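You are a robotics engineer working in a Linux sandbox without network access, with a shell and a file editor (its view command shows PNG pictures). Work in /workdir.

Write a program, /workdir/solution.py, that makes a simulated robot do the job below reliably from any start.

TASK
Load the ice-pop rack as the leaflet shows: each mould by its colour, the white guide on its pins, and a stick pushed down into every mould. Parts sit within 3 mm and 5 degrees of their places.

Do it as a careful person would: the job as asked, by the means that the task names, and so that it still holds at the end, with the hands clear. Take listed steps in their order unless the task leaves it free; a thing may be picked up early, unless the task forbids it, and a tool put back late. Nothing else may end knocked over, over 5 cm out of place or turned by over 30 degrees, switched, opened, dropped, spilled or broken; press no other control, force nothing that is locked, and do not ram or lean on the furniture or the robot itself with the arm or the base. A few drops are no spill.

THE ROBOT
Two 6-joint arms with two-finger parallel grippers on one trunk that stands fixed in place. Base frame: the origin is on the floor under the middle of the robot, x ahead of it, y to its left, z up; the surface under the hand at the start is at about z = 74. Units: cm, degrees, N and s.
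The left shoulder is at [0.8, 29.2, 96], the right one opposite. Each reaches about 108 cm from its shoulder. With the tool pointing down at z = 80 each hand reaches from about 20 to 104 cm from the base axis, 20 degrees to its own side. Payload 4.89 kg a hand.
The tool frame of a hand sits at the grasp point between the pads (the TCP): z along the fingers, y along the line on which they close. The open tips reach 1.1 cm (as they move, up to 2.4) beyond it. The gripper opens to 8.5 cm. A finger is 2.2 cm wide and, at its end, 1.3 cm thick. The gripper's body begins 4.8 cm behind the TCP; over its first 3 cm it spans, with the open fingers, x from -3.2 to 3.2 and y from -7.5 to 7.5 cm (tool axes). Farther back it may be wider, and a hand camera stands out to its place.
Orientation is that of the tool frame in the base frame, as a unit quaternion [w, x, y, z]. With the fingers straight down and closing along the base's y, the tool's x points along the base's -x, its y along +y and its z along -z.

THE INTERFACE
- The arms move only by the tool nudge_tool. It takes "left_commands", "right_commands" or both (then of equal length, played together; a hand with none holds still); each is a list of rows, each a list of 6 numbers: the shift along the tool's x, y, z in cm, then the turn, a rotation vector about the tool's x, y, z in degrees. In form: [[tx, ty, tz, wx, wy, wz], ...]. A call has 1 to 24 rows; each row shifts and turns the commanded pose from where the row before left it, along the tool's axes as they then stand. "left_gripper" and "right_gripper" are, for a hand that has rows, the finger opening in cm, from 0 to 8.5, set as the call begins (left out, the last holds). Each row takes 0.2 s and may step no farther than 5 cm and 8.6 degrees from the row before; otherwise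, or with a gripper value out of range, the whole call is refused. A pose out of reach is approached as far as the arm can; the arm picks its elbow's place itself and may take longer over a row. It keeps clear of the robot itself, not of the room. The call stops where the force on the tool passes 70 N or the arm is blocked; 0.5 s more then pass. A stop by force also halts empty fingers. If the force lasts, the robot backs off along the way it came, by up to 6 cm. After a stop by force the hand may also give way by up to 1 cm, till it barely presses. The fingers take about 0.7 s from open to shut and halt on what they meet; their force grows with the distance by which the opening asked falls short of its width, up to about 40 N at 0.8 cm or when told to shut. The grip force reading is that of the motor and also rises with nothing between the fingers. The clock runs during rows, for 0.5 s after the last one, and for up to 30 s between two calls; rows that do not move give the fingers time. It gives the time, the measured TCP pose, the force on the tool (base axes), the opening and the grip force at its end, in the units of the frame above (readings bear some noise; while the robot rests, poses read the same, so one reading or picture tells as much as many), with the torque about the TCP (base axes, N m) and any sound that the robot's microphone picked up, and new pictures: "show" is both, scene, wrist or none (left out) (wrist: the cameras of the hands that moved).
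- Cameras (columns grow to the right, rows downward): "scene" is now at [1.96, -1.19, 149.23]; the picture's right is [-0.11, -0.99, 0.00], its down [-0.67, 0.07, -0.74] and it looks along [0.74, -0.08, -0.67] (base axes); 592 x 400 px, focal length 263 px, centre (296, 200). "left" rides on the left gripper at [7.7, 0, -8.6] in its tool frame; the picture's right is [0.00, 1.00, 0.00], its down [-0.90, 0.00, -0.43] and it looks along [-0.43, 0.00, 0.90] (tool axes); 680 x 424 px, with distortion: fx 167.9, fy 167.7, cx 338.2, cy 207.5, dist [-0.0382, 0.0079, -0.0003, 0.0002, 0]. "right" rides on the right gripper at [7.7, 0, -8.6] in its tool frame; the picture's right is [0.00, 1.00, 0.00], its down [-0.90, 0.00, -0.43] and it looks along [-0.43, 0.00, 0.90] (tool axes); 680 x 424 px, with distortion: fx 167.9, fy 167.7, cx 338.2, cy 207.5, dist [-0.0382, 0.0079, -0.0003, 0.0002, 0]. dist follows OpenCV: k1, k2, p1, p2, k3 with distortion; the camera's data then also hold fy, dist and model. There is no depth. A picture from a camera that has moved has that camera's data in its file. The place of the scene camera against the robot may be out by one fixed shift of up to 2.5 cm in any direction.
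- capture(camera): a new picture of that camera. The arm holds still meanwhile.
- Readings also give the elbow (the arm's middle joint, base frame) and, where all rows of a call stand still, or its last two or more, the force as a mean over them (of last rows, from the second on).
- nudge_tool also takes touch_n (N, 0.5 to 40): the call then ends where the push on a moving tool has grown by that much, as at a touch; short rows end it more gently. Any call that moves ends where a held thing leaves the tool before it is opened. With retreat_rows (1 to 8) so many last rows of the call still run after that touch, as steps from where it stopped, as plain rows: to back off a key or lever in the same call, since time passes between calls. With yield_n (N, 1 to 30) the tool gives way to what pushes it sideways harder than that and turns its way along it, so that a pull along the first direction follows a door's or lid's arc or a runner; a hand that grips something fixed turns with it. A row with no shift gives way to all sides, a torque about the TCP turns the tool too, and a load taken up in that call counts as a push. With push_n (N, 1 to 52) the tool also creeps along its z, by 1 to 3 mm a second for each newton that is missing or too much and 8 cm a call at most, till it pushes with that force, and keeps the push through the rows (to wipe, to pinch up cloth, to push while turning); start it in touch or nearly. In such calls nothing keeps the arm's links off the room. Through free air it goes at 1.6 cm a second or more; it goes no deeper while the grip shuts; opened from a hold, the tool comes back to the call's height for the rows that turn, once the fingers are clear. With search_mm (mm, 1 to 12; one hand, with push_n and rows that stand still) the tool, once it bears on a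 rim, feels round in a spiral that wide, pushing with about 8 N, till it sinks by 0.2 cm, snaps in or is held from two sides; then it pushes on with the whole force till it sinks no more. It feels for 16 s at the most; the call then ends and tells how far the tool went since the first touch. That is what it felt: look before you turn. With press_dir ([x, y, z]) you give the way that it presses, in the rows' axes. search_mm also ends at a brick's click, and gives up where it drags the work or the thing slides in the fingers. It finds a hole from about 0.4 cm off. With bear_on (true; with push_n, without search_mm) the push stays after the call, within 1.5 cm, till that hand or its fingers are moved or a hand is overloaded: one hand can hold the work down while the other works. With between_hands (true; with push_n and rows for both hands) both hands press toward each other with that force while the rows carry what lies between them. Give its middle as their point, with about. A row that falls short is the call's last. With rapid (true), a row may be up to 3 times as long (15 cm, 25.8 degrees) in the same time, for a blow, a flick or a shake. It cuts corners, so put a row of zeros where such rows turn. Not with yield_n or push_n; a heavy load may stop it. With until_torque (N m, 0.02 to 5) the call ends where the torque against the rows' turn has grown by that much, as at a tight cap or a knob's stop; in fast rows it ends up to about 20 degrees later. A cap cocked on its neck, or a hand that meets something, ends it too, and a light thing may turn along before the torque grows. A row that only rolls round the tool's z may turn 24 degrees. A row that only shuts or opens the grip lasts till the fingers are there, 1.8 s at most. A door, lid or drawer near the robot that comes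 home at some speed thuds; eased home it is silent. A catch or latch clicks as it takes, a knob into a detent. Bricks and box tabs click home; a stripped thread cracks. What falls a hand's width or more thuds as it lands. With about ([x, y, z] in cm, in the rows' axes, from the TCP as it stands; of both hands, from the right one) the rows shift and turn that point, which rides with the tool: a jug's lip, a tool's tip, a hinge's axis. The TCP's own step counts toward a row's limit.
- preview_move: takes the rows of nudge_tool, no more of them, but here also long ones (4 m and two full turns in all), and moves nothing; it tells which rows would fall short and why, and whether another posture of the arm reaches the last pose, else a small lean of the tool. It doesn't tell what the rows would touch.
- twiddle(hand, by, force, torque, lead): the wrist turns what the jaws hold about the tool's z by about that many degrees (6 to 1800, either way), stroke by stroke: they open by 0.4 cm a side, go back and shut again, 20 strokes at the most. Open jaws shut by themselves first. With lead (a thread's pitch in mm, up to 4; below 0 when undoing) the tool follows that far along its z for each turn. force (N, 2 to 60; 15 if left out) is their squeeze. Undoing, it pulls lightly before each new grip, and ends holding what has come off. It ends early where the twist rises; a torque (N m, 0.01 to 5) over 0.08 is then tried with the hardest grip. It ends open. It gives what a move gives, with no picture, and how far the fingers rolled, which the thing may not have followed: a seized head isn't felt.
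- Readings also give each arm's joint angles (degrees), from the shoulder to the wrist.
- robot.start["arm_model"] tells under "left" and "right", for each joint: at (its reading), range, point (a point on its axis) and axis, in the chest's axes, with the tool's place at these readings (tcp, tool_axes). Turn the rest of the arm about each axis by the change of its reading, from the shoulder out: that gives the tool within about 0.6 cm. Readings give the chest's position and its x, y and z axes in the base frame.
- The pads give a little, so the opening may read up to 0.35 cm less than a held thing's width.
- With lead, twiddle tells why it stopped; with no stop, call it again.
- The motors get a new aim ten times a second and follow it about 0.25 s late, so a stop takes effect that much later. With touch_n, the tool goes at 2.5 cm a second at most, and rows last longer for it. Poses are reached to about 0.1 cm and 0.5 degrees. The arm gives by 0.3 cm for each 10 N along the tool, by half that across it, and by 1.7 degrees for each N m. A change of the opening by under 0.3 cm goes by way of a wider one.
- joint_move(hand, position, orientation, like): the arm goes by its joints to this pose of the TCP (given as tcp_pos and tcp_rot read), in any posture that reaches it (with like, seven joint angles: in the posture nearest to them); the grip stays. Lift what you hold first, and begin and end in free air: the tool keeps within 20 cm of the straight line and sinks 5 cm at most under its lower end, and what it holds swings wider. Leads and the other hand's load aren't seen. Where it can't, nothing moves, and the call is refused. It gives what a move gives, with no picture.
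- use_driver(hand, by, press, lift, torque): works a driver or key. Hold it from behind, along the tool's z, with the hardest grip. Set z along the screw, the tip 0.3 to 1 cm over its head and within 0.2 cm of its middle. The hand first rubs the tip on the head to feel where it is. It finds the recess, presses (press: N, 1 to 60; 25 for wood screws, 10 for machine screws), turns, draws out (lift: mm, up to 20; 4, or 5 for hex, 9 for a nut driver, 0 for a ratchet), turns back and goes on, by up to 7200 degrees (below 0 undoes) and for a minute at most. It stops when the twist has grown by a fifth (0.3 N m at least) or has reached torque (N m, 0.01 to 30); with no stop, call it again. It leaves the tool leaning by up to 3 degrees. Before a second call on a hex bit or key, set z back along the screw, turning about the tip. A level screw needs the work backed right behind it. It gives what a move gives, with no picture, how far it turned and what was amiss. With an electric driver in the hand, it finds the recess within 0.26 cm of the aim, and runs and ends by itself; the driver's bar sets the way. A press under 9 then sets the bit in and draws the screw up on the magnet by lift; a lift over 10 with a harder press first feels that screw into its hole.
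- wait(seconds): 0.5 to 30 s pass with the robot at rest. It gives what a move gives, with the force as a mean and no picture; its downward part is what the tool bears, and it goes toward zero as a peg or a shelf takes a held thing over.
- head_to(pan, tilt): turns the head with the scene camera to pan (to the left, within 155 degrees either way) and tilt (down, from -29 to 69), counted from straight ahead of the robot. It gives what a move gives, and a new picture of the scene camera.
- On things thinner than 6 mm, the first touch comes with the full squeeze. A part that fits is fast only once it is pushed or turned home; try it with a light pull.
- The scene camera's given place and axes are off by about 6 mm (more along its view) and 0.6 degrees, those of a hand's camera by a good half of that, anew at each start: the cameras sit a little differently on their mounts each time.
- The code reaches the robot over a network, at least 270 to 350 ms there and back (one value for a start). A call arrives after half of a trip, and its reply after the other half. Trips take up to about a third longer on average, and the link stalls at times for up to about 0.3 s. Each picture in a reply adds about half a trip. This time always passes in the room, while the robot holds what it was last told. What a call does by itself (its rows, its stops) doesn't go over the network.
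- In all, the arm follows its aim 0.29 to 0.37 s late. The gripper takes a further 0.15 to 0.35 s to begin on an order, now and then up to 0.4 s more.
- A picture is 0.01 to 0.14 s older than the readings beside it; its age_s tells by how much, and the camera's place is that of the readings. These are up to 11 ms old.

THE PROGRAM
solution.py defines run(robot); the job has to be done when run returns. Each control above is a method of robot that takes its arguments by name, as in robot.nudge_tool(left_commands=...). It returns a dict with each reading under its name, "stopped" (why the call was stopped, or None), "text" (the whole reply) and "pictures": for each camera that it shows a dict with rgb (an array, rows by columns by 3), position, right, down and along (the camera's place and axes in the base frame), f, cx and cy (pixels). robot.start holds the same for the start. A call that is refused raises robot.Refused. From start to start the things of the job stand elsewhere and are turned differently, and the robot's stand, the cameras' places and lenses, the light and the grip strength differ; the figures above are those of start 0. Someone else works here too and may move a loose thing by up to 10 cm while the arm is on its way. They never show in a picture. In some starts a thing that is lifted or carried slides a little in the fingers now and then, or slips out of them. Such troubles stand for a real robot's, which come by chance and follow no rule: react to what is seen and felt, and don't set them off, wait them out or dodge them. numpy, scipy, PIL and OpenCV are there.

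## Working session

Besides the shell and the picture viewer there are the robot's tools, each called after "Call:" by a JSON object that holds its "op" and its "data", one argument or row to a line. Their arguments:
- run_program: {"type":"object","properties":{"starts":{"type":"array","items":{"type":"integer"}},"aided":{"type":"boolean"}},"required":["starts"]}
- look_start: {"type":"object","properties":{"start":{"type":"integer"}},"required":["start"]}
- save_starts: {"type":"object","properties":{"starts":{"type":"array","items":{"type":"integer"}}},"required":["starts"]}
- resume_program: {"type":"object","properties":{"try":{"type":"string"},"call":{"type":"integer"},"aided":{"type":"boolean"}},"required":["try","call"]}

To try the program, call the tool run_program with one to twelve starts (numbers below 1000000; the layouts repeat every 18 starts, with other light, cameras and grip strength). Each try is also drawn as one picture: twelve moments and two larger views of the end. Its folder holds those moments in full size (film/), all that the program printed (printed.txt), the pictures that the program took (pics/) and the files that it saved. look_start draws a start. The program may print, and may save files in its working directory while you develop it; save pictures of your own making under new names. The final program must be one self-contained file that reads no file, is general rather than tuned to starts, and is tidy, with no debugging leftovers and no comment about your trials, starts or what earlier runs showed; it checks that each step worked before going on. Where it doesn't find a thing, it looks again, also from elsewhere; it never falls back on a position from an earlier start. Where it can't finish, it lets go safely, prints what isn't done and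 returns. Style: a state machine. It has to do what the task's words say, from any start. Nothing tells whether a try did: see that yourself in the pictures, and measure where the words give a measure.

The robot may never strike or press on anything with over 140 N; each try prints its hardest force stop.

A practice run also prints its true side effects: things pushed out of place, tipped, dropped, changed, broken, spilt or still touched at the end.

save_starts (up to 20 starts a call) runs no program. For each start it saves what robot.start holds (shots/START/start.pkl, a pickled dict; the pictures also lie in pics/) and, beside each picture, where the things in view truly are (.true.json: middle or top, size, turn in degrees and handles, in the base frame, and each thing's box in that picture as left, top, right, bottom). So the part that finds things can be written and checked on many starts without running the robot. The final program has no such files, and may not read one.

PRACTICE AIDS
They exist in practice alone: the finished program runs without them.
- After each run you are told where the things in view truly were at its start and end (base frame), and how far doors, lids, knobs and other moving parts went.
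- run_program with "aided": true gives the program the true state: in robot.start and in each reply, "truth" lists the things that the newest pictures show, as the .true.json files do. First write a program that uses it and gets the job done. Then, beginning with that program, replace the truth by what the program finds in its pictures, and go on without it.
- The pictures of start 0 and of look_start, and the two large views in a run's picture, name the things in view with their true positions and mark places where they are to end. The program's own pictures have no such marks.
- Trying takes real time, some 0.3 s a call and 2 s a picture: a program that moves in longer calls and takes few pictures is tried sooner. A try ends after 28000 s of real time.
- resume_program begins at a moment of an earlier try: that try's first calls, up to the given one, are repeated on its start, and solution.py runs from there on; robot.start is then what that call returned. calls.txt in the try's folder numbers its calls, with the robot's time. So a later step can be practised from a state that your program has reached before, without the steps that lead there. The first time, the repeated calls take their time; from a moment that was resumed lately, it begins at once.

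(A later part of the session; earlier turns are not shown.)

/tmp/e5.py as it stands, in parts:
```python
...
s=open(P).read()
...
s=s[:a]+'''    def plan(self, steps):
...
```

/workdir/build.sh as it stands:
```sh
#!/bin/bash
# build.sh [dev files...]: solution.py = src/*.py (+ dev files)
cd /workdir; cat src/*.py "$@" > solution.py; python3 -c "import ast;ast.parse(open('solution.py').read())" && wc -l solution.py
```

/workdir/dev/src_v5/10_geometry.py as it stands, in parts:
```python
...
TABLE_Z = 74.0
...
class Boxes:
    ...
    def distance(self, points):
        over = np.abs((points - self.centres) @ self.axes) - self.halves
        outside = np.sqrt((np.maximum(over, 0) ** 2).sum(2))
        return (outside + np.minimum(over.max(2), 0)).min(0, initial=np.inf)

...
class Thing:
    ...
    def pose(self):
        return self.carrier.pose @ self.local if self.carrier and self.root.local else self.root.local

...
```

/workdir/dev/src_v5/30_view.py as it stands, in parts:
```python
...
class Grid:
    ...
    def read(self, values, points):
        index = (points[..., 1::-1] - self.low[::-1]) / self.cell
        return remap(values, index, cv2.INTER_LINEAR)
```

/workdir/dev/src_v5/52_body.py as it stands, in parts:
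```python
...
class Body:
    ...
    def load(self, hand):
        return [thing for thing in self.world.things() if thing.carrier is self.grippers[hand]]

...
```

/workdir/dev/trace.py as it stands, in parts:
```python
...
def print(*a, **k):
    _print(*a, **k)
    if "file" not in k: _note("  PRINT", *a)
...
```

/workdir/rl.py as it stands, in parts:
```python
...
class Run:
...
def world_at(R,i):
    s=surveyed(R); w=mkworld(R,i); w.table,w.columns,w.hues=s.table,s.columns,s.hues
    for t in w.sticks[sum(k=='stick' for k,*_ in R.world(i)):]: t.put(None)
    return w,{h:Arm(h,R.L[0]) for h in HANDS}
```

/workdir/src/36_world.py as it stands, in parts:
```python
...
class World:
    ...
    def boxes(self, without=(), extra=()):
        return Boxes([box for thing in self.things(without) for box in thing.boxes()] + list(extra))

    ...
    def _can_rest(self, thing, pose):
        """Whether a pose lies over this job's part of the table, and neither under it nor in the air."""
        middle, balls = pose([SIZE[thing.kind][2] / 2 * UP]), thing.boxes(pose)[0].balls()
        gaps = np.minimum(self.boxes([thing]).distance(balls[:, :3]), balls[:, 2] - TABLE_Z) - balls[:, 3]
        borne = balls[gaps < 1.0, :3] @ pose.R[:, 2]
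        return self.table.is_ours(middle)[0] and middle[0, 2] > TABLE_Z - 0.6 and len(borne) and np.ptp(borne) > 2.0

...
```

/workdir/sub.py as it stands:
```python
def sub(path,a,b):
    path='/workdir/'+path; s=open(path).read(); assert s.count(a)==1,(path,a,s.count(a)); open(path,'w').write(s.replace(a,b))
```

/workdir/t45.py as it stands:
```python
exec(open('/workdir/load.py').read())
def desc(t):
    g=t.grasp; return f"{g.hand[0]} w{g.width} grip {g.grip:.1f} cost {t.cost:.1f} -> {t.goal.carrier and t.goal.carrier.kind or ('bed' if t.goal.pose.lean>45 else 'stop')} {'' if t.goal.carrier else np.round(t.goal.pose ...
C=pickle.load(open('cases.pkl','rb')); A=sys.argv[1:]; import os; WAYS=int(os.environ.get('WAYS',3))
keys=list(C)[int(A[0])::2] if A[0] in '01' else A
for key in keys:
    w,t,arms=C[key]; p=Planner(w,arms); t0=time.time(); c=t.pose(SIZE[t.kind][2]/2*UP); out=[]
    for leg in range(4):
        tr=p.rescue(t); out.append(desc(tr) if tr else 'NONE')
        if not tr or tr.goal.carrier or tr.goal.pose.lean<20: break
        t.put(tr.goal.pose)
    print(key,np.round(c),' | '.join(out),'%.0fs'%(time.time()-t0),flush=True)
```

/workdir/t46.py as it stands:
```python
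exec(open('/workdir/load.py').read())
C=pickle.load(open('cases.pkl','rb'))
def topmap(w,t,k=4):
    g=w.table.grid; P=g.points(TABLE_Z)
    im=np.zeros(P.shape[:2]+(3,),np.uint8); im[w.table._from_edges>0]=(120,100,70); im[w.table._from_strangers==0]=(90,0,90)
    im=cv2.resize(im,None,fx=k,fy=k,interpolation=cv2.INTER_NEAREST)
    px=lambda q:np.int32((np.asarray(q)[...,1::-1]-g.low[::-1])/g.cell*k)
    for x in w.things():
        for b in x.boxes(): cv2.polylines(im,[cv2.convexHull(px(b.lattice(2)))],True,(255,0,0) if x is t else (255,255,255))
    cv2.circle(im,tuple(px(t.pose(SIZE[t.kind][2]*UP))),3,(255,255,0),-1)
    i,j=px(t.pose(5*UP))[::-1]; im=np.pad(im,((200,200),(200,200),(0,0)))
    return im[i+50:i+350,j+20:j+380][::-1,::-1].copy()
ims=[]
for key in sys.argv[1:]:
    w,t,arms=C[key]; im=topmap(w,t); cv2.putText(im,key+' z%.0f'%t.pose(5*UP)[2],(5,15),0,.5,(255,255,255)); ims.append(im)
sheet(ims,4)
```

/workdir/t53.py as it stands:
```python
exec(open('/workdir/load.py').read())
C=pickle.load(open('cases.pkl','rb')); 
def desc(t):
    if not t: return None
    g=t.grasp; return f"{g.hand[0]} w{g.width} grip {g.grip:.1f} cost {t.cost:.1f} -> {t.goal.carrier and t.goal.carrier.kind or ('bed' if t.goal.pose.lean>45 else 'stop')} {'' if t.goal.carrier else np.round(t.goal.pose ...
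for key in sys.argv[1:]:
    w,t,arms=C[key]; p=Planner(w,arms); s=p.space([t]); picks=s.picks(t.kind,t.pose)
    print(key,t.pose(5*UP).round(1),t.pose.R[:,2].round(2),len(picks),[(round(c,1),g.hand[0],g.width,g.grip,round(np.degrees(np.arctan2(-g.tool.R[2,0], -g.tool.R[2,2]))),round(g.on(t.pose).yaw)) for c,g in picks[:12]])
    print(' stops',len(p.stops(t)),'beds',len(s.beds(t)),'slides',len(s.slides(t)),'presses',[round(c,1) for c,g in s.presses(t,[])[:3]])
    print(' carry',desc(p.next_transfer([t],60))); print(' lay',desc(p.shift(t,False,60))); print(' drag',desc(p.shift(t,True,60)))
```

```bash
cd /workdir; export OMP_NUM_THREADS=1; python3 - <<'E'
exec(open('/workdir/rl.py').read())
C=pickle.load(open('cases.pkl','rb'))
def need(w,t):
    balls=t.boxes()[0].balls(); gaps=np.minimum(w.boxes([t]).distance(balls[:, :3]), balls[:, 2] - TABLE_Z) - balls[:, 3]; s=balls[:,:3]@t.pose.R[:,2]
    return next(round(g,1) for g in np.arange(0,9,.1) if (gaps<g).any() and np.ptp(s[gaps<g])>2.5)
print(sorted((need(w,t),k) for k,(w,t,a) in C.items() if t.kind=='stick')[-8:])
print(sorted((need(w,t),k) for k,(w,t,a) in C.items() if t.kind=='mould')[-5:])
R=Run('023_start11')
for i in (352,371):
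    w,_=world_at(R,i); t=[t for t in w.sticks if t.pose and t.pose.lean>20][0]; print(need(w,t))
E
```

```text
[(np.float64(0.2), 's74/659'), (np.float64(0.3), 's020_66/374'), (np.float64(0.3), 's021_85/553'), (np.float64(0.3), 's021_87/645'), (np.float64(0.3), 's68/248'), (np.float64(0.3), 's70/761'), (np.float64(0.3), 's74/938'), (np.float64(0.4), 's79/984')]
[(np.float64(0.3), 'm021_90/131'), (np.float64(0.3), 'm67/878'), (np.float64(0.3), 'm67/918'), (np.float64(0.5), 'm71/34'), (np.float64(2.7), 'm67/1016')]
1.3
7.6
```

```bash
cd /workdir; export OMP_NUM_THREADS=1; python3 - <<'E'
exec(open('/workdir/sub.py').read())
sub('src/36_world.py','borne = balls[gaps < 1.0, :3] @ pose.R[:, 2]','borne = balls[gaps < 0.9, :3] @ pose.R[:, 2]')
sub('src/36_world.py','and len(borne) and np.ptp(borne) > 2.0','and len(borne) > 0 and np.ptp(borne) > 2.5')
E
./build.sh
(python3 t45.py 0 > /tmp/o0.txt 2>&1 &) ; timeout 570 python3 t45.py 1 > /tmp/o1.txt 2>&1; grep -c . /tmp/o0.txt /tmp/o1.txt; grep -h -E "NONE|Error" /tmp/o0.txt /tmp/o1.txt
```

```text
2123 solution.py
/tmp/o0.txt:51
/tmp/o1.txt:34
m76/70 [99. 12. 75.] NONE 9s
m82/440 [102. -19.  76.] NONE 19s
m69/178 [ 64. -31.  75.] NONE 11s
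m83/124 [72. -7. 76.] NONE 12s
m020_71/221 [117.  26.  75.] NONE 8s
m021_86/112 [97. -4. 77.] NONE 12s
m021_86/169 [97. -4. 77.] NONE 13s
s021_89/326 [ 77. -28.  74.] NONE 15s
m68/53 [79. 15. 75.] l w0 grip 1.2 cost 27.8 -> bed [80. 19. 75.]  | l w0 grip 4.8 cost 26.1 -> bed [79. 23. 75.]  | NONE 63s
m83/83 [ 79. -13.  76.] NONE 13s
s82/738 [105. -32.  74.] NONE 12s
s74/510 [ 79. -36.  78.] NONE 14s
```

```bash
cd /workdir; export OMP_NUM_THREADS=1; sleep 200; grep -h -E "NONE|Error" /tmp/o0.txt | tail -4; grep -c . /tmp/o0.txt; python3 t46.py m76/70 m82/440 m69/178 m83/124 m021_86/169 m68/53 m83/83 s021_89/326; timeout 300 python3 t53.py m76/70 m69/178 m83/124 m021_86/169 m83/83 s021_89/326 | sed 's/np.float64//g' | cut -c1-200
```

```text
m020_71/221 [117.  26.  75.] NONE 8s
m021_86/112 [97. -4. 77.] NONE 12s
m021_86/169 [97. -4. 77.] NONE 13s
s021_89/326 [ 77. -28.  74.] NONE 15s
58
m76/70 [99.4 11.8 75.3] [ 0.4   0.92 -0.02] 0 []
 stops 24 beds 48 slides 4 presses [(2.9), (3.3), (3.3)]
 carry None
 lay None
 drag l w0 grip 1.2 cost 31.5 -> bed [93.  7. 75.] 
m69/178 [ 64.7 -31.2  75.1] [0.99 0.14 0.04] 0 []
 stops 24 beds 48 slides 2 presses [(1.8), (1.8), (1.8)]
 carry None
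 lay None
 drag None
m83/124 [71.7 -7.7 76.3] [-0.07 -1.    0.04] 0 []
 stops 24 beds 48 slides 0 presses [(2.1), (2.1), (2.2)]
 carry None
 lay None
 drag None
m021_86/169 [97.4 -4.1 77. ] [ 0.81 -0.56 -0.17] 0 []
 stops 24 beds 26 slides 12 presses [(2.0), (2.2), (2.2)]
 carry None
 lay None
 drag None
m83/83 [ 79.3 -13.   76.4] [ 1.   -0.05  0.02] 0 []
 stops 24 beds 48 slides 1 presses [(0.9), (1.0), (1.1)]
 carry None
 lay None
 drag None
s021_89/326 [ 76.2 -28.4  74.1] [1.   0.07 0.  ] 0 []
 stops 24 beds 48 slides 5 presses []
 carry None
 lay None
 drag None
```

View /tmp/a.png

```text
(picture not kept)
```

```bash
cd /workdir; rm -rf dev/src_v5; cp -r src dev/src_v5; ./build.sh; awk 'length>120{print FILENAME":"FNR": "length}' src/*.py | tr '\n' ' '; python3 -m pyflakes solution.py 2>&1 | head; python3 - <<'E'
import ast,re,collections
s=open('/workdir/solution.py').read(); t=ast.parse(s)
names=[n.name for n in ast.walk(t) if isinstance(n,(ast.FunctionDef,ast.ClassDef))]+[x.id for n in t.body if isinstance(n,ast.Assign) for tg in n.targets for x in ast.walk(tg) if isinstance(x,ast.Name)]+['field','replace','functools','collections']
print([n for n in names if len(re.findall(r'\b'+n+r'\b',s))<2 and not n.startswith('__')])
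E
cat src/30_view.py; sed -n 85,230p src/32_edges.py
```

```text
2123 solution.py
src/32_edges.py:77: 126 src/32_edges.py:281: 123 src/35_fallen.py:32: 124 src/35_fallen.py:33: 128 src/35_fallen.py:78: 125 src/35_sticks.py:24: 124 src/36_world.py:65: 121 src/36_world.py:128: 126 src/36_world.py:218: 122 src/36_world.py:265: 130 src/40_plan.py:195: 130 src/40_plan.py:197: 122 src/40_plan.py:215: 133 src/40_plan.py:216: 134 src/40_plan.py:244: 132 src/40_plan.py:400: 124 src/40_plan.py:411: 126 src/60_job.py:7: 122 src/60_job.py:331: 124 src/60_job.py:334: 124 src/60_job.py:341: 123 
python3.13: No module named pyflakes
[]

# ------------------------------------------------------------------------------ pictures

class Camera:
    """A hand camera's lens, and the error of its mount: a shift and a turn in its own axes."""

    def __init__(self, picture):
        self.size = picture["rgb"].shape[1::-1]
        self.focal = np.array([picture["f"], picture.get("fy", picture["f"])])
        self.centre = np.array([picture["cx"], picture["cy"]]) - 0.5
        self.dist = np.array(picture.get("dist", np.zeros(5)), float)
        self.error = np.zeros(6)
        self._blind = {}

    def pixels(self, local):
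        depth = np.maximum(local[..., 2], np.hypot(local[..., 0], local[..., 1]) / 3 + 1e-6)
        x, y = local[..., 0] / depth, local[..., 1] / depth
        r, (k1, k2, p1, p2, k3) = x * x + y * y, self.dist
        gain = 1 + r * (k1 + r * (k2 + r * k3))
        bent = np.stack([x * gain + 2 * p1 * x * y + p2 * (r + 2 * x * x),
                         y * gain + 2 * p2 * x * y + p1 * (r + 2 * y * y)], -1)
        return bent * self.focal + self.centre

    def rays(self):
        """The lines of sight of every other pixel, by rows and columns."""
        pixels = np.dstack(np.meshgrid(*(np.arange(0.5, n, 2) for n in self.size)))
        flat = cv2.undistortPoints(((pixels - self.centre) / self.focal).reshape(-1, 1, 2), np.eye(3), self.dist)
        return unit(np.dstack([flat.reshape(pixels.shape), np.ones(pixels.shape[:2])]))

    def blind(self, opening, mount):
        """The pixels that the gripper or the picture's border takes."""
        key = round(opening, 1)
        if key not in self._blind:
            mask = np.zeros(self.size[::-1], np.uint8)
            for box in hand_boxes(key, palm=6.1):
                local = mount.inverse()(box.lattice(7))
                local = local[local[:, 2] > np.hypot(local[:, 0], local[:, 1]) / 3]
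                if len(local):
                    cv2.fillConvexPoly(mask, cv2.convexHull(self.pixels(local).round().astype(np.int32)), 1)
            mask[[0, -1]] = mask[:, [0, -1]] = 1
            self._blind[key] = cv2.dilate(mask, np.ones((5, 5), np.uint8))
        return self._blind[key]


class View:
    """One picture of a hand camera, with the hand's pose as it was taken."""

    def __init__(self, picture, camera, tool, opening):
        axes = np.array([picture["right"], picture["down"], picture["along"]]).T
        self.nominal = Pose(picture["position"], Rotation.from_matrix(axes).as_matrix())
        self.camera, self.tool = camera, tool
        self.rgb = np.asarray(picture["rgb"], np.uint8)
        self.blind = camera.blind(opening, tool.inverse() @ self.nominal)

    @property
    def eye(self):
        return self.nominal.varied(self.camera.error)

    def project(self, points):
        return self.camera.pixels(self.eye.inverse()(points))

    def clear(self, pixels):
        return remap(self.blind, pixels, cv2.INTER_NEAREST) == 0

    def colours(self, pixels):
        return remap(self.rgb, pixels, cv2.INTER_CUBIC).astype(np.float32)

    def sees(self, points, boxes=None):
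        seen = self.clear(self.project(points))
        return seen if boxes is None else seen & ~boxes.hide(self.eye.p, points)

    def sharpness(self, points):
        """Pixels to the cm at points of a level plane, in the poorer direction."""
        way = points - self.eye.p
        return self.camera.focal[0] * np.abs(way[..., 2]) / (way ** 2).sum(-1)


def remap(image, pixels, mode):
    grid = pixels.astype(np.float32).reshape(-1, pixels.shape[-2], 2)
    values = cv2.remap(image, grid[..., 0], grid[..., 1], mode, borderMode=cv2.BORDER_REPLICATE)
    return values.reshape(pixels.shape[:-1] + image.shape[2:])


class Grid:
    """Cells of a level plane; the first index runs along x, the second along y."""

    def __init__(self, low, high, cell):
        self.low, self.cell = np.array(low, float), cell
        self.xs, self.ys = (np.arange(a, b, cell) for a, b in zip(low, high))

    def points(self, z):
        x, y = np.meshgrid(self.xs, self.ys, indexing="ij")
        return np.stack([x, y, np.full(x.shape, z)], -1)

    def read(self, values, points):
        index = (points[..., 1::-1] - self.low[::-1]) / self.cell
        return remap(values, index, cv2.INTER_LINEAR)
@dataclass
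class Sighting:
    """Where a view shows points of a thing's edges, as lines through pixels.

    runs tells along which of the thing's axes each edge runs; sought counts those in view by axis.
    """
    view: View
    points: np.ndarray
    pixels: np.ndarray
    normals: np.ndarray
    runs: np.ndarray
    sought: np.ndarray

    def linearise(self, pose):
        """The misses in pixels, and their slopes by the thing's pose and by the camera's."""
        relative = self.view.eye.inverse() @ pose
        local = relative(self.points)
        probes = self.view.camera.pixels(local + 0.01 * np.eye(4, 3, -1)[:, None])
        misses = ((probes - self.pixels) * self.normals).sum(2)
        by_local = (misses[1:] - misses[0]).T / 0.01
        by_point = by_local @ relative.R
        return (misses[0], np.c_[by_point, np.radians(np.cross(self.points, by_point))],
                -np.c_[by_local, np.radians(np.cross(local, by_local))])


def edge_responses(profiles):
    """For colour profiles across edges, with four samples to a pixel: how much each look fits."""
    slope = 4 * ndimage.gaussian_filter1d(profiles, 2.5, axis=1, order=1)
    whiteness = profiles[..., 1:].min(2)
    whitening = 6 * ndimage.gaussian_filter1d(whiteness, 2.5, axis=1, order=1)
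    strength = np.linalg.norm(slope, axis=2)
    browning = ndimage.gaussian_filter1d(np.log((profiles[..., 0] + 10) / (profiles[..., 1] + 10)), 8, axis=1, order=1)
    return np.stack([
        strength,
        np.linalg.norm(slope - slope.mean(2, keepdims=True), axis=2),
        slope.sum(2) / 1.7,
        np.clip(-200 * browning - 0.3, 0, 1) * (strength + np.maximum((slope / (profiles + 20)) @ (-130, 150, 0), 0)),
        -500 * ndimage.gaussian_filter1d(np.ptp(profiles, axis=2) / (profiles.max(2) + 30), 2.5, axis=1, order=1),
        -whitening,
        whitening,
        -40 * ndimage.gaussian_filter1d(whiteness, 3.5, axis=1, order=2),
        40 * ndimage.gaussian_filter1d(profiles.mean(2), 4.5, axis=1, order=2),
    ])


def sight(view, edges, pose, reach, boxes=None):
    """Seek each edge that should be in view, up to reach (cm) from where the pose has it."""
    placed = edges.at(pose)
    pixels = view.project(placed.points)
    along = unit(view.project(placed.points + 0.01 * placed.along) - pixels)
    normals = along[:, ::-1] * [-1, 1]
    scale = ((view.project(placed.points + 0.01 * placed.outward) - pixels) * normals).sum(1) / 0.01
    normals *= np.where(scale < 0, -1, 1)[:, None]
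    limits = np.clip(reach * np.abs(scale), 1.2, 12)
    offsets = np.arange(-4 * math.ceil(limits.max() + 2), 4 * math.ceil(limits.max() + 2) + 1) / 4
    lines = pixels[:, None] + offsets[:, None] * normals[:, None]
    profiles = sum(view.colours(lines + side * along[:, None]) for side in (-0.8, 0, 0.8)) / 3
    index = np.arange(len(pixels))
    response = edge_responses(profiles)[edges.looks, index]
    before, here, after = response[:, :-2], response[:, 1:-1], response[:, 2:]
    nearness = np.abs(offsets[1:-1]) / limits[:, None]
    peaks = (here >= before) & (here > after) & (nearness <= 1) & view.clear(lines)[:, 1:-1]
    merit = np.where(peaks, here * (1 - 0.4 * nearness ** 2), 0)
    best = merit.argmax(1)
    a, b, c = before[index, best], here[index, best], after[index, best]
    found = offsets[best + 1] + (a - c) / np.minimum(a - 2 * b + c, -1e-6) / 8
    facing = (unit((pose.inverse()(view.eye.p) - edges.points) * [1, 1, 0]) * edges.outward).sum(1)
    sought = (view.sees(placed.points, boxes) & (np.abs(scale) > 2.0)
              & (facing >= edges.facing[:, 0]) & (facing <= edges.facing[:, 1]))
    good, runs = sought & (merit[index, best] > 5), np.eye(3)[np.abs(edges.along).argmax(1)]
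    pixels += found[:, None] * normals
    return Sighting(view, edges.points[good], pixels[good], normals[good], runs[good], runs[sought].sum(0))


@dataclass
class Fit:
    """A pose to be fitted to edges. It may leave its start by about spread, about the pivot."""
    edges: Edges
    start: Pose
    spread: tuple
    boxes: Boxes = None
    pivot: np.ndarray = field(default_factory=lambda: np.zeros(3))
    change: np.ndarray = field(default_factory=lambda: np.zeros(6))
    sought: int = 0
    support: float = 0.0

    @property
    def pose(self):
        return self.start.varied(self.change, self.pivot)

    def slopes(self, by_pose):
        return np.c_[by_pose[:, :3], by_pose[:, 3:] - np.radians(np.cross(self.pivot, by_pose[:, :3]))]

    def rate(self, sightings):
        """The support is the share of the edges that are found, less where those of one direction fail."""
        sought = sum((s.sought for s in sightings), np.zeros(3))
        found = sum(((np.abs(s.linearise(self.pose)[0]) < 0.9) @ s.runs for s in sightings), np.zeros(3))
        self.sought = int(sought.sum())
        share = found.sum() / max(self.sought, 1)
        self.support = float(min(share, 2 * ((found + 3 * share) / (sought + 3)).min()))


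def adjust(fits, views, reach, cameras=(), rounds=5):
    """Fit poses, and the mounts of the given cameras, to the edges that the views show."""
    unknowns = [fit.change for fit in fits] + [camera.error for camera in cameras]
    spread = np.concatenate([fit.spread for fit in fits] + [MOUNT_SPREAD] * len(cameras))
    stiffness = 1 / np.maximum(spread, 1e-4) ** 2
    for width in np.geomspace(reach, 0.12, rounds):
        sightings = [(k, sight(view, fit.edges, fit.pose, width, fit.boxes))
                     for k, fit in enumerate(fits) for view in views]
        for _ in range(3):
            matrix, pull = np.diag(stiffness), stiffness * np.concatenate(unknowns)
            for k, sighting in sightings:
                misses, by_pose, by_camera = sighting.linearise(fits[k].pose)
                slopes, index = fits[k].slopes(by_pose), 6 * k + np.arange(6)
                if sighting.view.camera in cameras:
                    slopes = np.c_[slopes, by_camera]
                    index = np.r_[index, 6 * (len(fits) + cameras.index(sighting.view.camera)) + np.arange(6)]
                weighted = slopes.T * 2 / (1 + (misses / (0.25 + 2 * width)) ** 2)
                matrix[np.ix_(index, index)] += weighted @ slopes
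                pull[index] += weighted @ misses
            for unknown, step in zip(unknowns, np.linalg.solve(matrix, pull).reshape(-1, 6)):
                unknown -= step
    for k, fit in enumerate(fits):
        fit.rate([sighting for index, sighting in sightings if index == k])


# ------------------------------------------------------------------------- finding things

def hsv(colours):
    """Hue in degrees from -180 to 180, saturation and value."""
    values = cv2.cvtColor(np.float32(colours).reshape(-1, 1, 3) / 255, cv2.COLOR_RGB2HSV).reshape(colours.shape)
    return wrap(values[..., 0]), values[..., 1], values[..., 2]


def tint(kind, image):
    """A measure that is greater by 1 or more inside the top of such a thing than round it."""
    if kind == "mould":
        return -np.log(image.sum(2) + 40) / 0.35
    hue, saturation, value = hsv(image)
    if kind == "holder":
        return 1.0 * ((hue > 6) & (hue < 28) & (saturation > 0.45) & (value < 0.75))
    if kind == "tray":
        return 1.0 * ((hue < -120) & (saturation > 0.25))
    return 2.5 * ((saturation < 0.25) & (value > 0.4))
```

```bash
cd /workdir && wc -l src/*.py && awk 'length>120 {print FILENAME": "FNR": "length}' src/*.py && cat src/10_geometry.py src/20_arm.py src/30_view.py
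```

```text
   199 src/10_geometry.py
    94 src/20_arm.py
    97 src/30_view.py
   287 src/32_edges.py
    47 src/34_table.py
   140 src/35_fallen.py
    26 src/35_sticks.py
   273 src/36_world.py
   439 src/40_plan.py
    87 src/50_rig.py
    57 src/52_body.py
   377 src/60_job.py
  2123 total
src/32_edges.py: 77: 126
src/32_edges.py: 281: 123
src/35_fallen.py: 32: 124
src/35_fallen.py: 33: 128
src/35_fallen.py: 78: 125
src/35_sticks.py: 24: 124
src/36_world.py: 65: 121
src/36_world.py: 128: 126
src/36_world.py: 218: 122
src/36_world.py: 265: 130
src/40_plan.py: 195: 130
src/40_plan.py: 197: 122
src/40_plan.py: 215: 133
src/40_plan.py: 216: 134
src/40_plan.py: 244: 132
src/40_plan.py: 400: 124
src/40_plan.py: 411: 126
src/60_job.py: 7: 122
src/60_job.py: 331: 124
src/60_job.py: 334: 124
src/60_job.py: 341: 123
"""Load the ice-pop rack: moulds by colour, the guide on its pins, a stick in every mould.

Lengths are in cm and angles in degrees. A thing's own frame stands in the middle of its
foot, with z up and x along its longer side.
"""
import collections
import functools
import itertools
import math
from dataclasses import dataclass, field, replace
from enum import Enum

import cv2
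import numpy as np
from scipy import fft, ndimage
from scipy.spatial.transform import Rotation

# ---------------------------------------------------------------------------- the parts

TABLE_Z = 74.0
SIZE = {
    "rack": (27.0, 16.0, 6.0),
    "mould": (5.2, 2.4, 9.5),
    "guide": (26.8, 13.2, 0.6),
    "stick": (1.0, 0.2, 11.4),
    "holder": (14.4, 9.0, 4.0),
    "tray": (20.4, 15.8, 3.2),
}
HANDLE = (4.0, 1.2, 2.8)
MOULD_FOOT, RIM_FOOT = np.array([4.12, 1.7]), 9.1
COLUMNS, ROWS = (-8.25, -2.75, 2.75, 8.25), (-3.4, 3.4)
PLACES = tuple(itertools.product(COLUMNS, ROWS))
PIN_X, PIN_TOP, LABEL_Y = 12.2, 11.8, 7.1
MOULD_SEAT, GUIDE_SEAT, STICK_SEAT = 0.7, 10.2, 4.0
TRAY_FLOOR = 0.5
HOLDER_PLACES, HOLDER_FLOOR = tuple(itertools.product((-5.4, -1.8, 1.8, 5.4), (-2.5, 2.5))), 0.7
FLAVOURS_BY_HUE = ("hibiscus", "mamey", "pineapple", "lime")
LEAFLET_STEPS = (("lime", "mamey"), ("pineapple", "hibiscus"))
ASKEW, STANDING = 20.0, 45.0      # a thing that leans farther is astray, and lies

UP = np.array([0.0, 0.0, 1.0])
FAR = 1000.0
HANDS = ("left", "right")


# ----------------------------------------------------------------------------- geometry

def unit(v):
    return v / np.maximum(np.linalg.norm(v, axis=-1, keepdims=True), 1e-9)


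def wrap(angle, period=360.0):
    return (angle + period / 2) % period - period / 2


def turn(rotvec):
    return cv2.Rodrigues(np.radians(np.asarray(rotvec, float)))[0]


def turn_z(angle):
    return turn([0, 0, angle])


def rotvec_of(matrix):
    return Rotation.from_matrix(matrix).as_rotvec(degrees=True)


class Pose:
    """A rigid placement: position p and axes R."""

    def __init__(self, p=(0, 0, 0), R=None):
        self.p = np.array(p, float)
        self.R = np.eye(3) if R is None else R

    def __matmul__(self, other):
        return Pose(self.p + self.R @ other.p, self.R @ other.R)

    def __call__(self, points):
        return np.asarray(points, float) @ self.R.T + self.p

    def inverse(self):
        return Pose(-self.R.T @ self.p, self.R.T)

    def shifted(self, by):
        return Pose(self.p + by, self.R)

    def raised(self, by):
        return self.shifted(by * UP)

    def varied(self, x, pivot=(0, 0, 0)):
        """Shifted by x[:3] and turned by x[3:] about pivot, all in the pose's own axes."""
        R = turn(x[3:6])
        return self @ Pose(x[:3] + pivot - R @ pivot, R)

    @property
    def yaw(self):
        return math.degrees(math.atan2(-self.R[0, 1], self.R[1, 1]))

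    @property
    def lean(self):
        return math.degrees(math.acos(min(1.0, max(-1.0, self.R[2, 2]))))


def upright(x, y, z, yaw):
    return Pose((x, y, z), turn_z(yaw))


def both_ways(pose):
    return [pose, pose @ upright(0, 0, 0, 180)]


def tool_axes(yaw, tilt):
    """Fingers down, then swung by tilt toward the heading yaw; the camera trails behind."""
    return turn_z(yaw) @ turn([0, -tilt, 0]) @ np.diag([-1.0, 1.0, -1.0])


@dataclass
class Box:
    pose: Pose
    half: np.ndarray

    def lattice(self, count):
        return self.pose(np.array(list(itertools.product(np.linspace(-1, 1, count), repeat=3))) * self.half)

    def balls(self, smallest=0.5):
        """Rows of x, y, z and radius: balls that fill the box."""
        radius = self.half.min()
        spans = [np.linspace(radius - h, h - radius, 1 + math.ceil(1.6 * (h - radius) / max(radius, smallest)))
                 for h in self.half]
        centres = self.pose(list(itertools.product(*spans)))
        return np.c_[centres, np.full(len(centres), radius)]


def block(pose, size, at=(0, 0, 0)):
    """A box of that size whose foot stands at a point of the pose's frame."""
    half = np.array(size) / 2
    return Box(pose @ Pose(at + half * UP), half)


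class Boxes:
    """Many boxes, for tests against many points at once."""

    def __init__(self, boxes):
        self.axes = np.array([b.pose.R for b in boxes]).reshape(-1, 3, 3)
        self.centres = np.array([b.pose.p for b in boxes]).reshape(-1, 1, 3)
        self.halves = np.array([b.half for b in boxes]).reshape(-1, 1, 3)

    def distance(self, points):
        over = np.abs((points - self.centres) @ self.axes) - self.halves
        outside = np.sqrt((np.maximum(over, 0) ** 2).sum(2))
        return (outside + np.minimum(over.max(2), 0)).min(0, initial=np.inf)

    def ranges(self, eye, rays):
        """How far the rays go from the eye till they meet a box."""
        start, way = (eye - self.centres) @ self.axes, rays @ self.axes
        way = np.where(np.abs(way) < 1e-9, 1e-9, way)
        middle, half = -start / way, self.halves / np.abs(way)
        enter, leave = (middle - half).max(2), (middle + half).min(2)
        return np.where((enter < leave) & (leave > 0), enter, FAR).min(0, initial=FAR)

    def hide(self, eye, points):
        """Which points are hidden from the eye by one of the boxes."""
        return self.ranges(eye, unit(points - eye)) < np.linalg.norm(points - eye, axis=1) - 0.35


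@dataclass(eq=False)
class Thing:
    """A part: local is its pose in its carrier, or in the room; None while that isn't known."""
    kind: str
    local: Pose = None
    carrier: object = None
    flavour: str = ""

    @property
    def name(self):
        return f"{self.flavour} {self.kind}".strip()

    @property
    def pose(self):
        return self.carrier.pose @ self.local if self.carrier and self.root.local else self.root.local

    @property
    def root(self):
        return self.carrier.root if self.carrier else self

    def put(self, pose, carrier=None):
        self.local, self.carrier = carrier.pose.inverse() @ pose if carrier else pose, carrier

    def boxes(self, pose=None):
        pose = pose or self.pose
        boxes = [block(pose, SIZE[self.kind])]
        if self.kind == "guide":
            boxes.append(block(pose, HANDLE, (0, 0, SIZE["guide"][2])))
        if self.kind == "rack":
            for x in (-PIN_X, PIN_X):
                boxes.append(block(pose, (1.4, 1.4, GUIDE_SEAT), (x, 0, 0)))
                boxes.append(block(pose, (0.7, 0.7, PIN_TOP), (x, 0, 0)))
        return boxes


# ------------------------------------------------------------------------ hands and arms

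CAMERA_AT = np.array([7.7, 0.0, -8.6])
FULL_OPENING, FINGER_WIDTH = 8.5, 2.2


def finger_reach(opening):
    """How far the tips stand beyond the tool's origin; they swing on links 5.7 cm long."""
    return min(2.4, math.sqrt(5.7 ** 2 - (opening / 2 - 0.5) ** 2) - 3.2)


def hand_boxes(opening, palm=4.8):
    """The gripper's fingers, links and body in the tool frame."""
    inner, tip = opening / 2, finger_reach(opening)
    knuckle_y, knuckle_z = min(2.95 + 1.22 * inner, 7.0), -0.1 - 0.49 * inner

    def bar(a, b, width, thickness):
        a, b = np.r_[0, a], np.r_[0, b]
        along = unit(b - a)
        axes = np.array([[1, 0, 0], np.cross(along, [1, 0, 0]), along]).T
        return Box(Pose((a + b) / 2, axes), np.array([width, thickness, np.linalg.norm(b - a)]) / 2)

    boxes = [bar((0, -palm), (0, -14), 6.4, 7.5)]
    for s in (-1, 1):
        boxes += [
            bar((s * (inner + 0.67), tip), (s * (inner + 0.67), tip - 4.0), 2.2, 1.34),
            bar((s * (inner + 0.4), tip - 4.5), (s * knuckle_y, knuckle_z - 2.0), 2.2, 1.5),
            bar((s * knuckle_y, knuckle_z), (s * knuckle_y, knuckle_z - 3.3), 1.8, 1.7),
            bar((s * (inner + 0.75), tip - 3.9), (s * 1.3, -7.7), 3.9, 1.3),
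            bar((s * (4.6 + 0.5 * inner), tip - 4.4), (s * (5.7 + 0.2 * inner), -8.5), 2.8, 1.8),
        ]
    return boxes


def hand_balls(opening, cache={}):
    key = round(opening, 1)
    if key not in cache:
        tip = finger_reach(key)
        corners = [(x, s * (key / 2 + y), tip, 0) for x in (-1.1, 1.1) for y in (0, 1.3) for s in (-1, 1)]
        camera = [(8.1, 0, -9.6, 2.8), (5.5, 0, -12.0, 2.5)]
        collar = [(*turn_z(angle)[:2, 0] * 4.3, z, 1.2) for angle in range(0, 360, 20) for z in (-9.2, -11.2, -13.2)]
        cache[key] = np.vstack([b.balls() for b in hand_boxes(key)] + [corners, camera, collar])
    return cache[key]


class Arm:
    """Closed-form kinematics of one arm, with the elbow up and the wrist outward."""

    def __init__(self, hand, start):
        model = start["arm_model"][hand]
        point, axis = np.array(model["point"]), unit(np.array(model["axis"], float))
        wrist = point[5] + axis[5] * ((point[6] - point[5]) @ axis[5])
        self.mirror = np.array([1.0, -1.0 if hand == "left" else 1.0, 1.0])
        self.base = point[0] + np.array(start["chest position"])
        self.upper = np.linalg.norm(np.cross(point[3] - point[1], axis[1]))
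        self.fore = np.linalg.norm(np.cross(point[4] - point[3], axis[1]))
        self.offset = abs((wrist - point[0]) @ axis[1])
        self.knuckle = abs((wrist - point[4]) @ axis[5])
        self.tool = abs((np.array(model["tcp"]) - wrist) @ axis[6])
        self.ranges = np.array(model["range"])[[0, 1, 3, 4, 5, 6]]

    def solve(self, pose, least_bend=13.0):
        """The joint angles and balls that cover the links, or None where out of reach."""
        x, z = pose.R[:, 0] * self.mirror, pose.R[:, 2] * self.mirror
        wrist = (pose.p - self.base) * self.mirror - self.tool * z
        radius = math.hypot(wrist[0], wrist[1])
        if radius < self.offset + 5:
            return None
        swing = math.atan2(wrist[1], wrist[0]) - math.asin(self.offset / radius)
        c, s = math.cos(swing), math.sin(swing)
        out, side = np.array([c, s, 0]), np.array([-s, c, 0])
        forward, rise = -z[2], z @ out
        link = (forward * out + rise * UP) / max(math.hypot(forward, rise), 1e-6)
        end = wrist - self.knuckle * link - self.offset * side
        r, h = end @ out, end[2]
        cosine = (r * r + h * h - self.upper ** 2 - self.fore ** 2) / (2 * self.upper * self.fore)
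        if not -1 < cosine < math.cos(math.radians(least_bend)):
            return None
        bend = math.acos(cosine)
        lift = math.atan2(r, h) - math.atan2(self.fore * math.sin(bend), self.upper + self.fore * cosine)
        pitch = lift + bend + math.atan2(rise, forward)
        roll = math.atan2(-np.linalg.det([link, x, z]), -link @ x)
        angles = np.degrees([swing, lift, bend, pitch, math.acos(np.clip(z @ side, -1, 1)), roll])
        if (angles < self.ranges[:, 0] + 3).any() or (angles > self.ranges[:, 1] - 3).any():
            return None
        elbow = self.upper * (math.sin(lift) * out + math.cos(lift) * UP)
        joint = end + self.offset * side
        centres = np.array([wrist + 8 * z, wrist + 4 * z, wrist, wrist - 2 * z, wrist - 5 * link,
                            joint, joint - 2 * link, end + 9 * side, end - 1.3 * side, end + 4.5 * side, end]
                           + [end + (elbow - end) * k / 8 for k in range(1, 9)])
        radii = np.r_[np.full(9, 4.4), 5.3, 5.3, np.linspace(4.4, 6.3, 8)]
        return angles, np.c_[centres * self.mirror + self.base, radii]


# ------------------------------------------------------------------------------ pictures

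class Camera:
    """A hand camera's lens, and the error of its mount: a shift and a turn in its own axes."""

    def __init__(self, picture):
        self.size = picture["rgb"].shape[1::-1]
        self.focal = np.array([picture["f"], picture.get("fy", picture["f"])])
        self.centre = np.array([picture["cx"], picture["cy"]]) - 0.5
        self.dist = np.array(picture.get("dist", np.zeros(5)), float)
        self.error = np.zeros(6)
        self._blind = {}

    def pixels(self, local):
        depth = np.maximum(local[..., 2], np.hypot(local[..., 0], local[..., 1]) / 3 + 1e-6)
        x, y = local[..., 0] / depth, local[..., 1] / depth
        r, (k1, k2, p1, p2, k3) = x * x + y * y, self.dist
        gain = 1 + r * (k1 + r * (k2 + r * k3))
        bent = np.stack([x * gain + 2 * p1 * x * y + p2 * (r + 2 * x * x),
                         y * gain + 2 * p2 * x * y + p1 * (r + 2 * y * y)], -1)
        return bent * self.focal + self.centre

    def rays(self):
        """The lines of sight of every other pixel, by rows and columns."""
        pixels = np.dstack(np.meshgrid(*(np.arange(0.5, n, 2) for n in self.size)))
        flat = cv2.undistortPoints(((pixels - self.centre) / self.focal).reshape(-1, 1, 2), np.eye(3), self.dist)
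        return unit(np.dstack([flat.reshape(pixels.shape), np.ones(pixels.shape[:2])]))

    def blind(self, opening, mount):
        """The pixels that the gripper or the picture's border takes."""
        key = round(opening, 1)
        if key not in self._blind:
            mask = np.zeros(self.size[::-1], np.uint8)
            for box in hand_boxes(key, palm=6.1):
                local = mount.inverse()(box.lattice(7))
                local = local[local[:, 2] > np.hypot(local[:, 0], local[:, 1]) / 3]
                if len(local):
                    cv2.fillConvexPoly(mask, cv2.convexHull(self.pixels(local).round().astype(np.int32)), 1)
            mask[[0, -1]] = mask[:, [0, -1]] = 1
            self._blind[key] = cv2.dilate(mask, np.ones((5, 5), np.uint8))
        return self._blind[key]


class View:
    """One picture of a hand camera, with the hand's pose as it was taken."""

    def __init__(self, picture, camera, tool, opening):
        axes = np.array([picture["right"], picture["down"], picture["along"]]).T
        self.nominal = Pose(picture["position"], Rotation.from_matrix(axes).as_matrix())
        self.camera, self.tool = camera, tool
        self.rgb = np.asarray(picture["rgb"], np.uint8)
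        self.blind = camera.blind(opening, tool.inverse() @ self.nominal)

    @property
    def eye(self):
        return self.nominal.varied(self.camera.error)

    def project(self, points):
        return self.camera.pixels(self.eye.inverse()(points))

    def clear(self, pixels):
        return remap(self.blind, pixels, cv2.INTER_NEAREST) == 0

    def colours(self, pixels):
        return remap(self.rgb, pixels, cv2.INTER_CUBIC).astype(np.float32)

    def sees(self, points, boxes=None):
        seen = self.clear(self.project(points))
        return seen if boxes is None else seen & ~boxes.hide(self.eye.p, points)

    def sharpness(self, points):
        """Pixels to the cm at points of a level plane, in the poorer direction."""
        way = points - self.eye.p
        return self.camera.focal[0] * np.abs(way[..., 2]) / (way ** 2).sum(-1)


def remap(image, pixels, mode):
    grid = pixels.astype(np.float32).reshape(-1, pixels.shape[-2], 2)
    values = cv2.remap(image, grid[..., 0], grid[..., 1], mode, borderMode=cv2.BORDER_REPLICATE)
    return values.reshape(pixels.shape[:-1] + image.shape[2:])


class Grid:
    """Cells of a level plane; the first index runs along x, the second along y."""

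    def __init__(self, low, high, cell):
        self.low, self.cell = np.array(low, float), cell
        self.xs, self.ys = (np.arange(a, b, cell) for a, b in zip(low, high))

    def points(self, z):
        x, y = np.meshgrid(self.xs, self.ys, indexing="ij")
        return np.stack([x, y, np.full(x.shape, z)], -1)

    def read(self, values, points):
        index = (points[..., 1::-1] - self.low[::-1]) / self.cell
        return remap(values, index, cv2.INTER_LINEAR)
```

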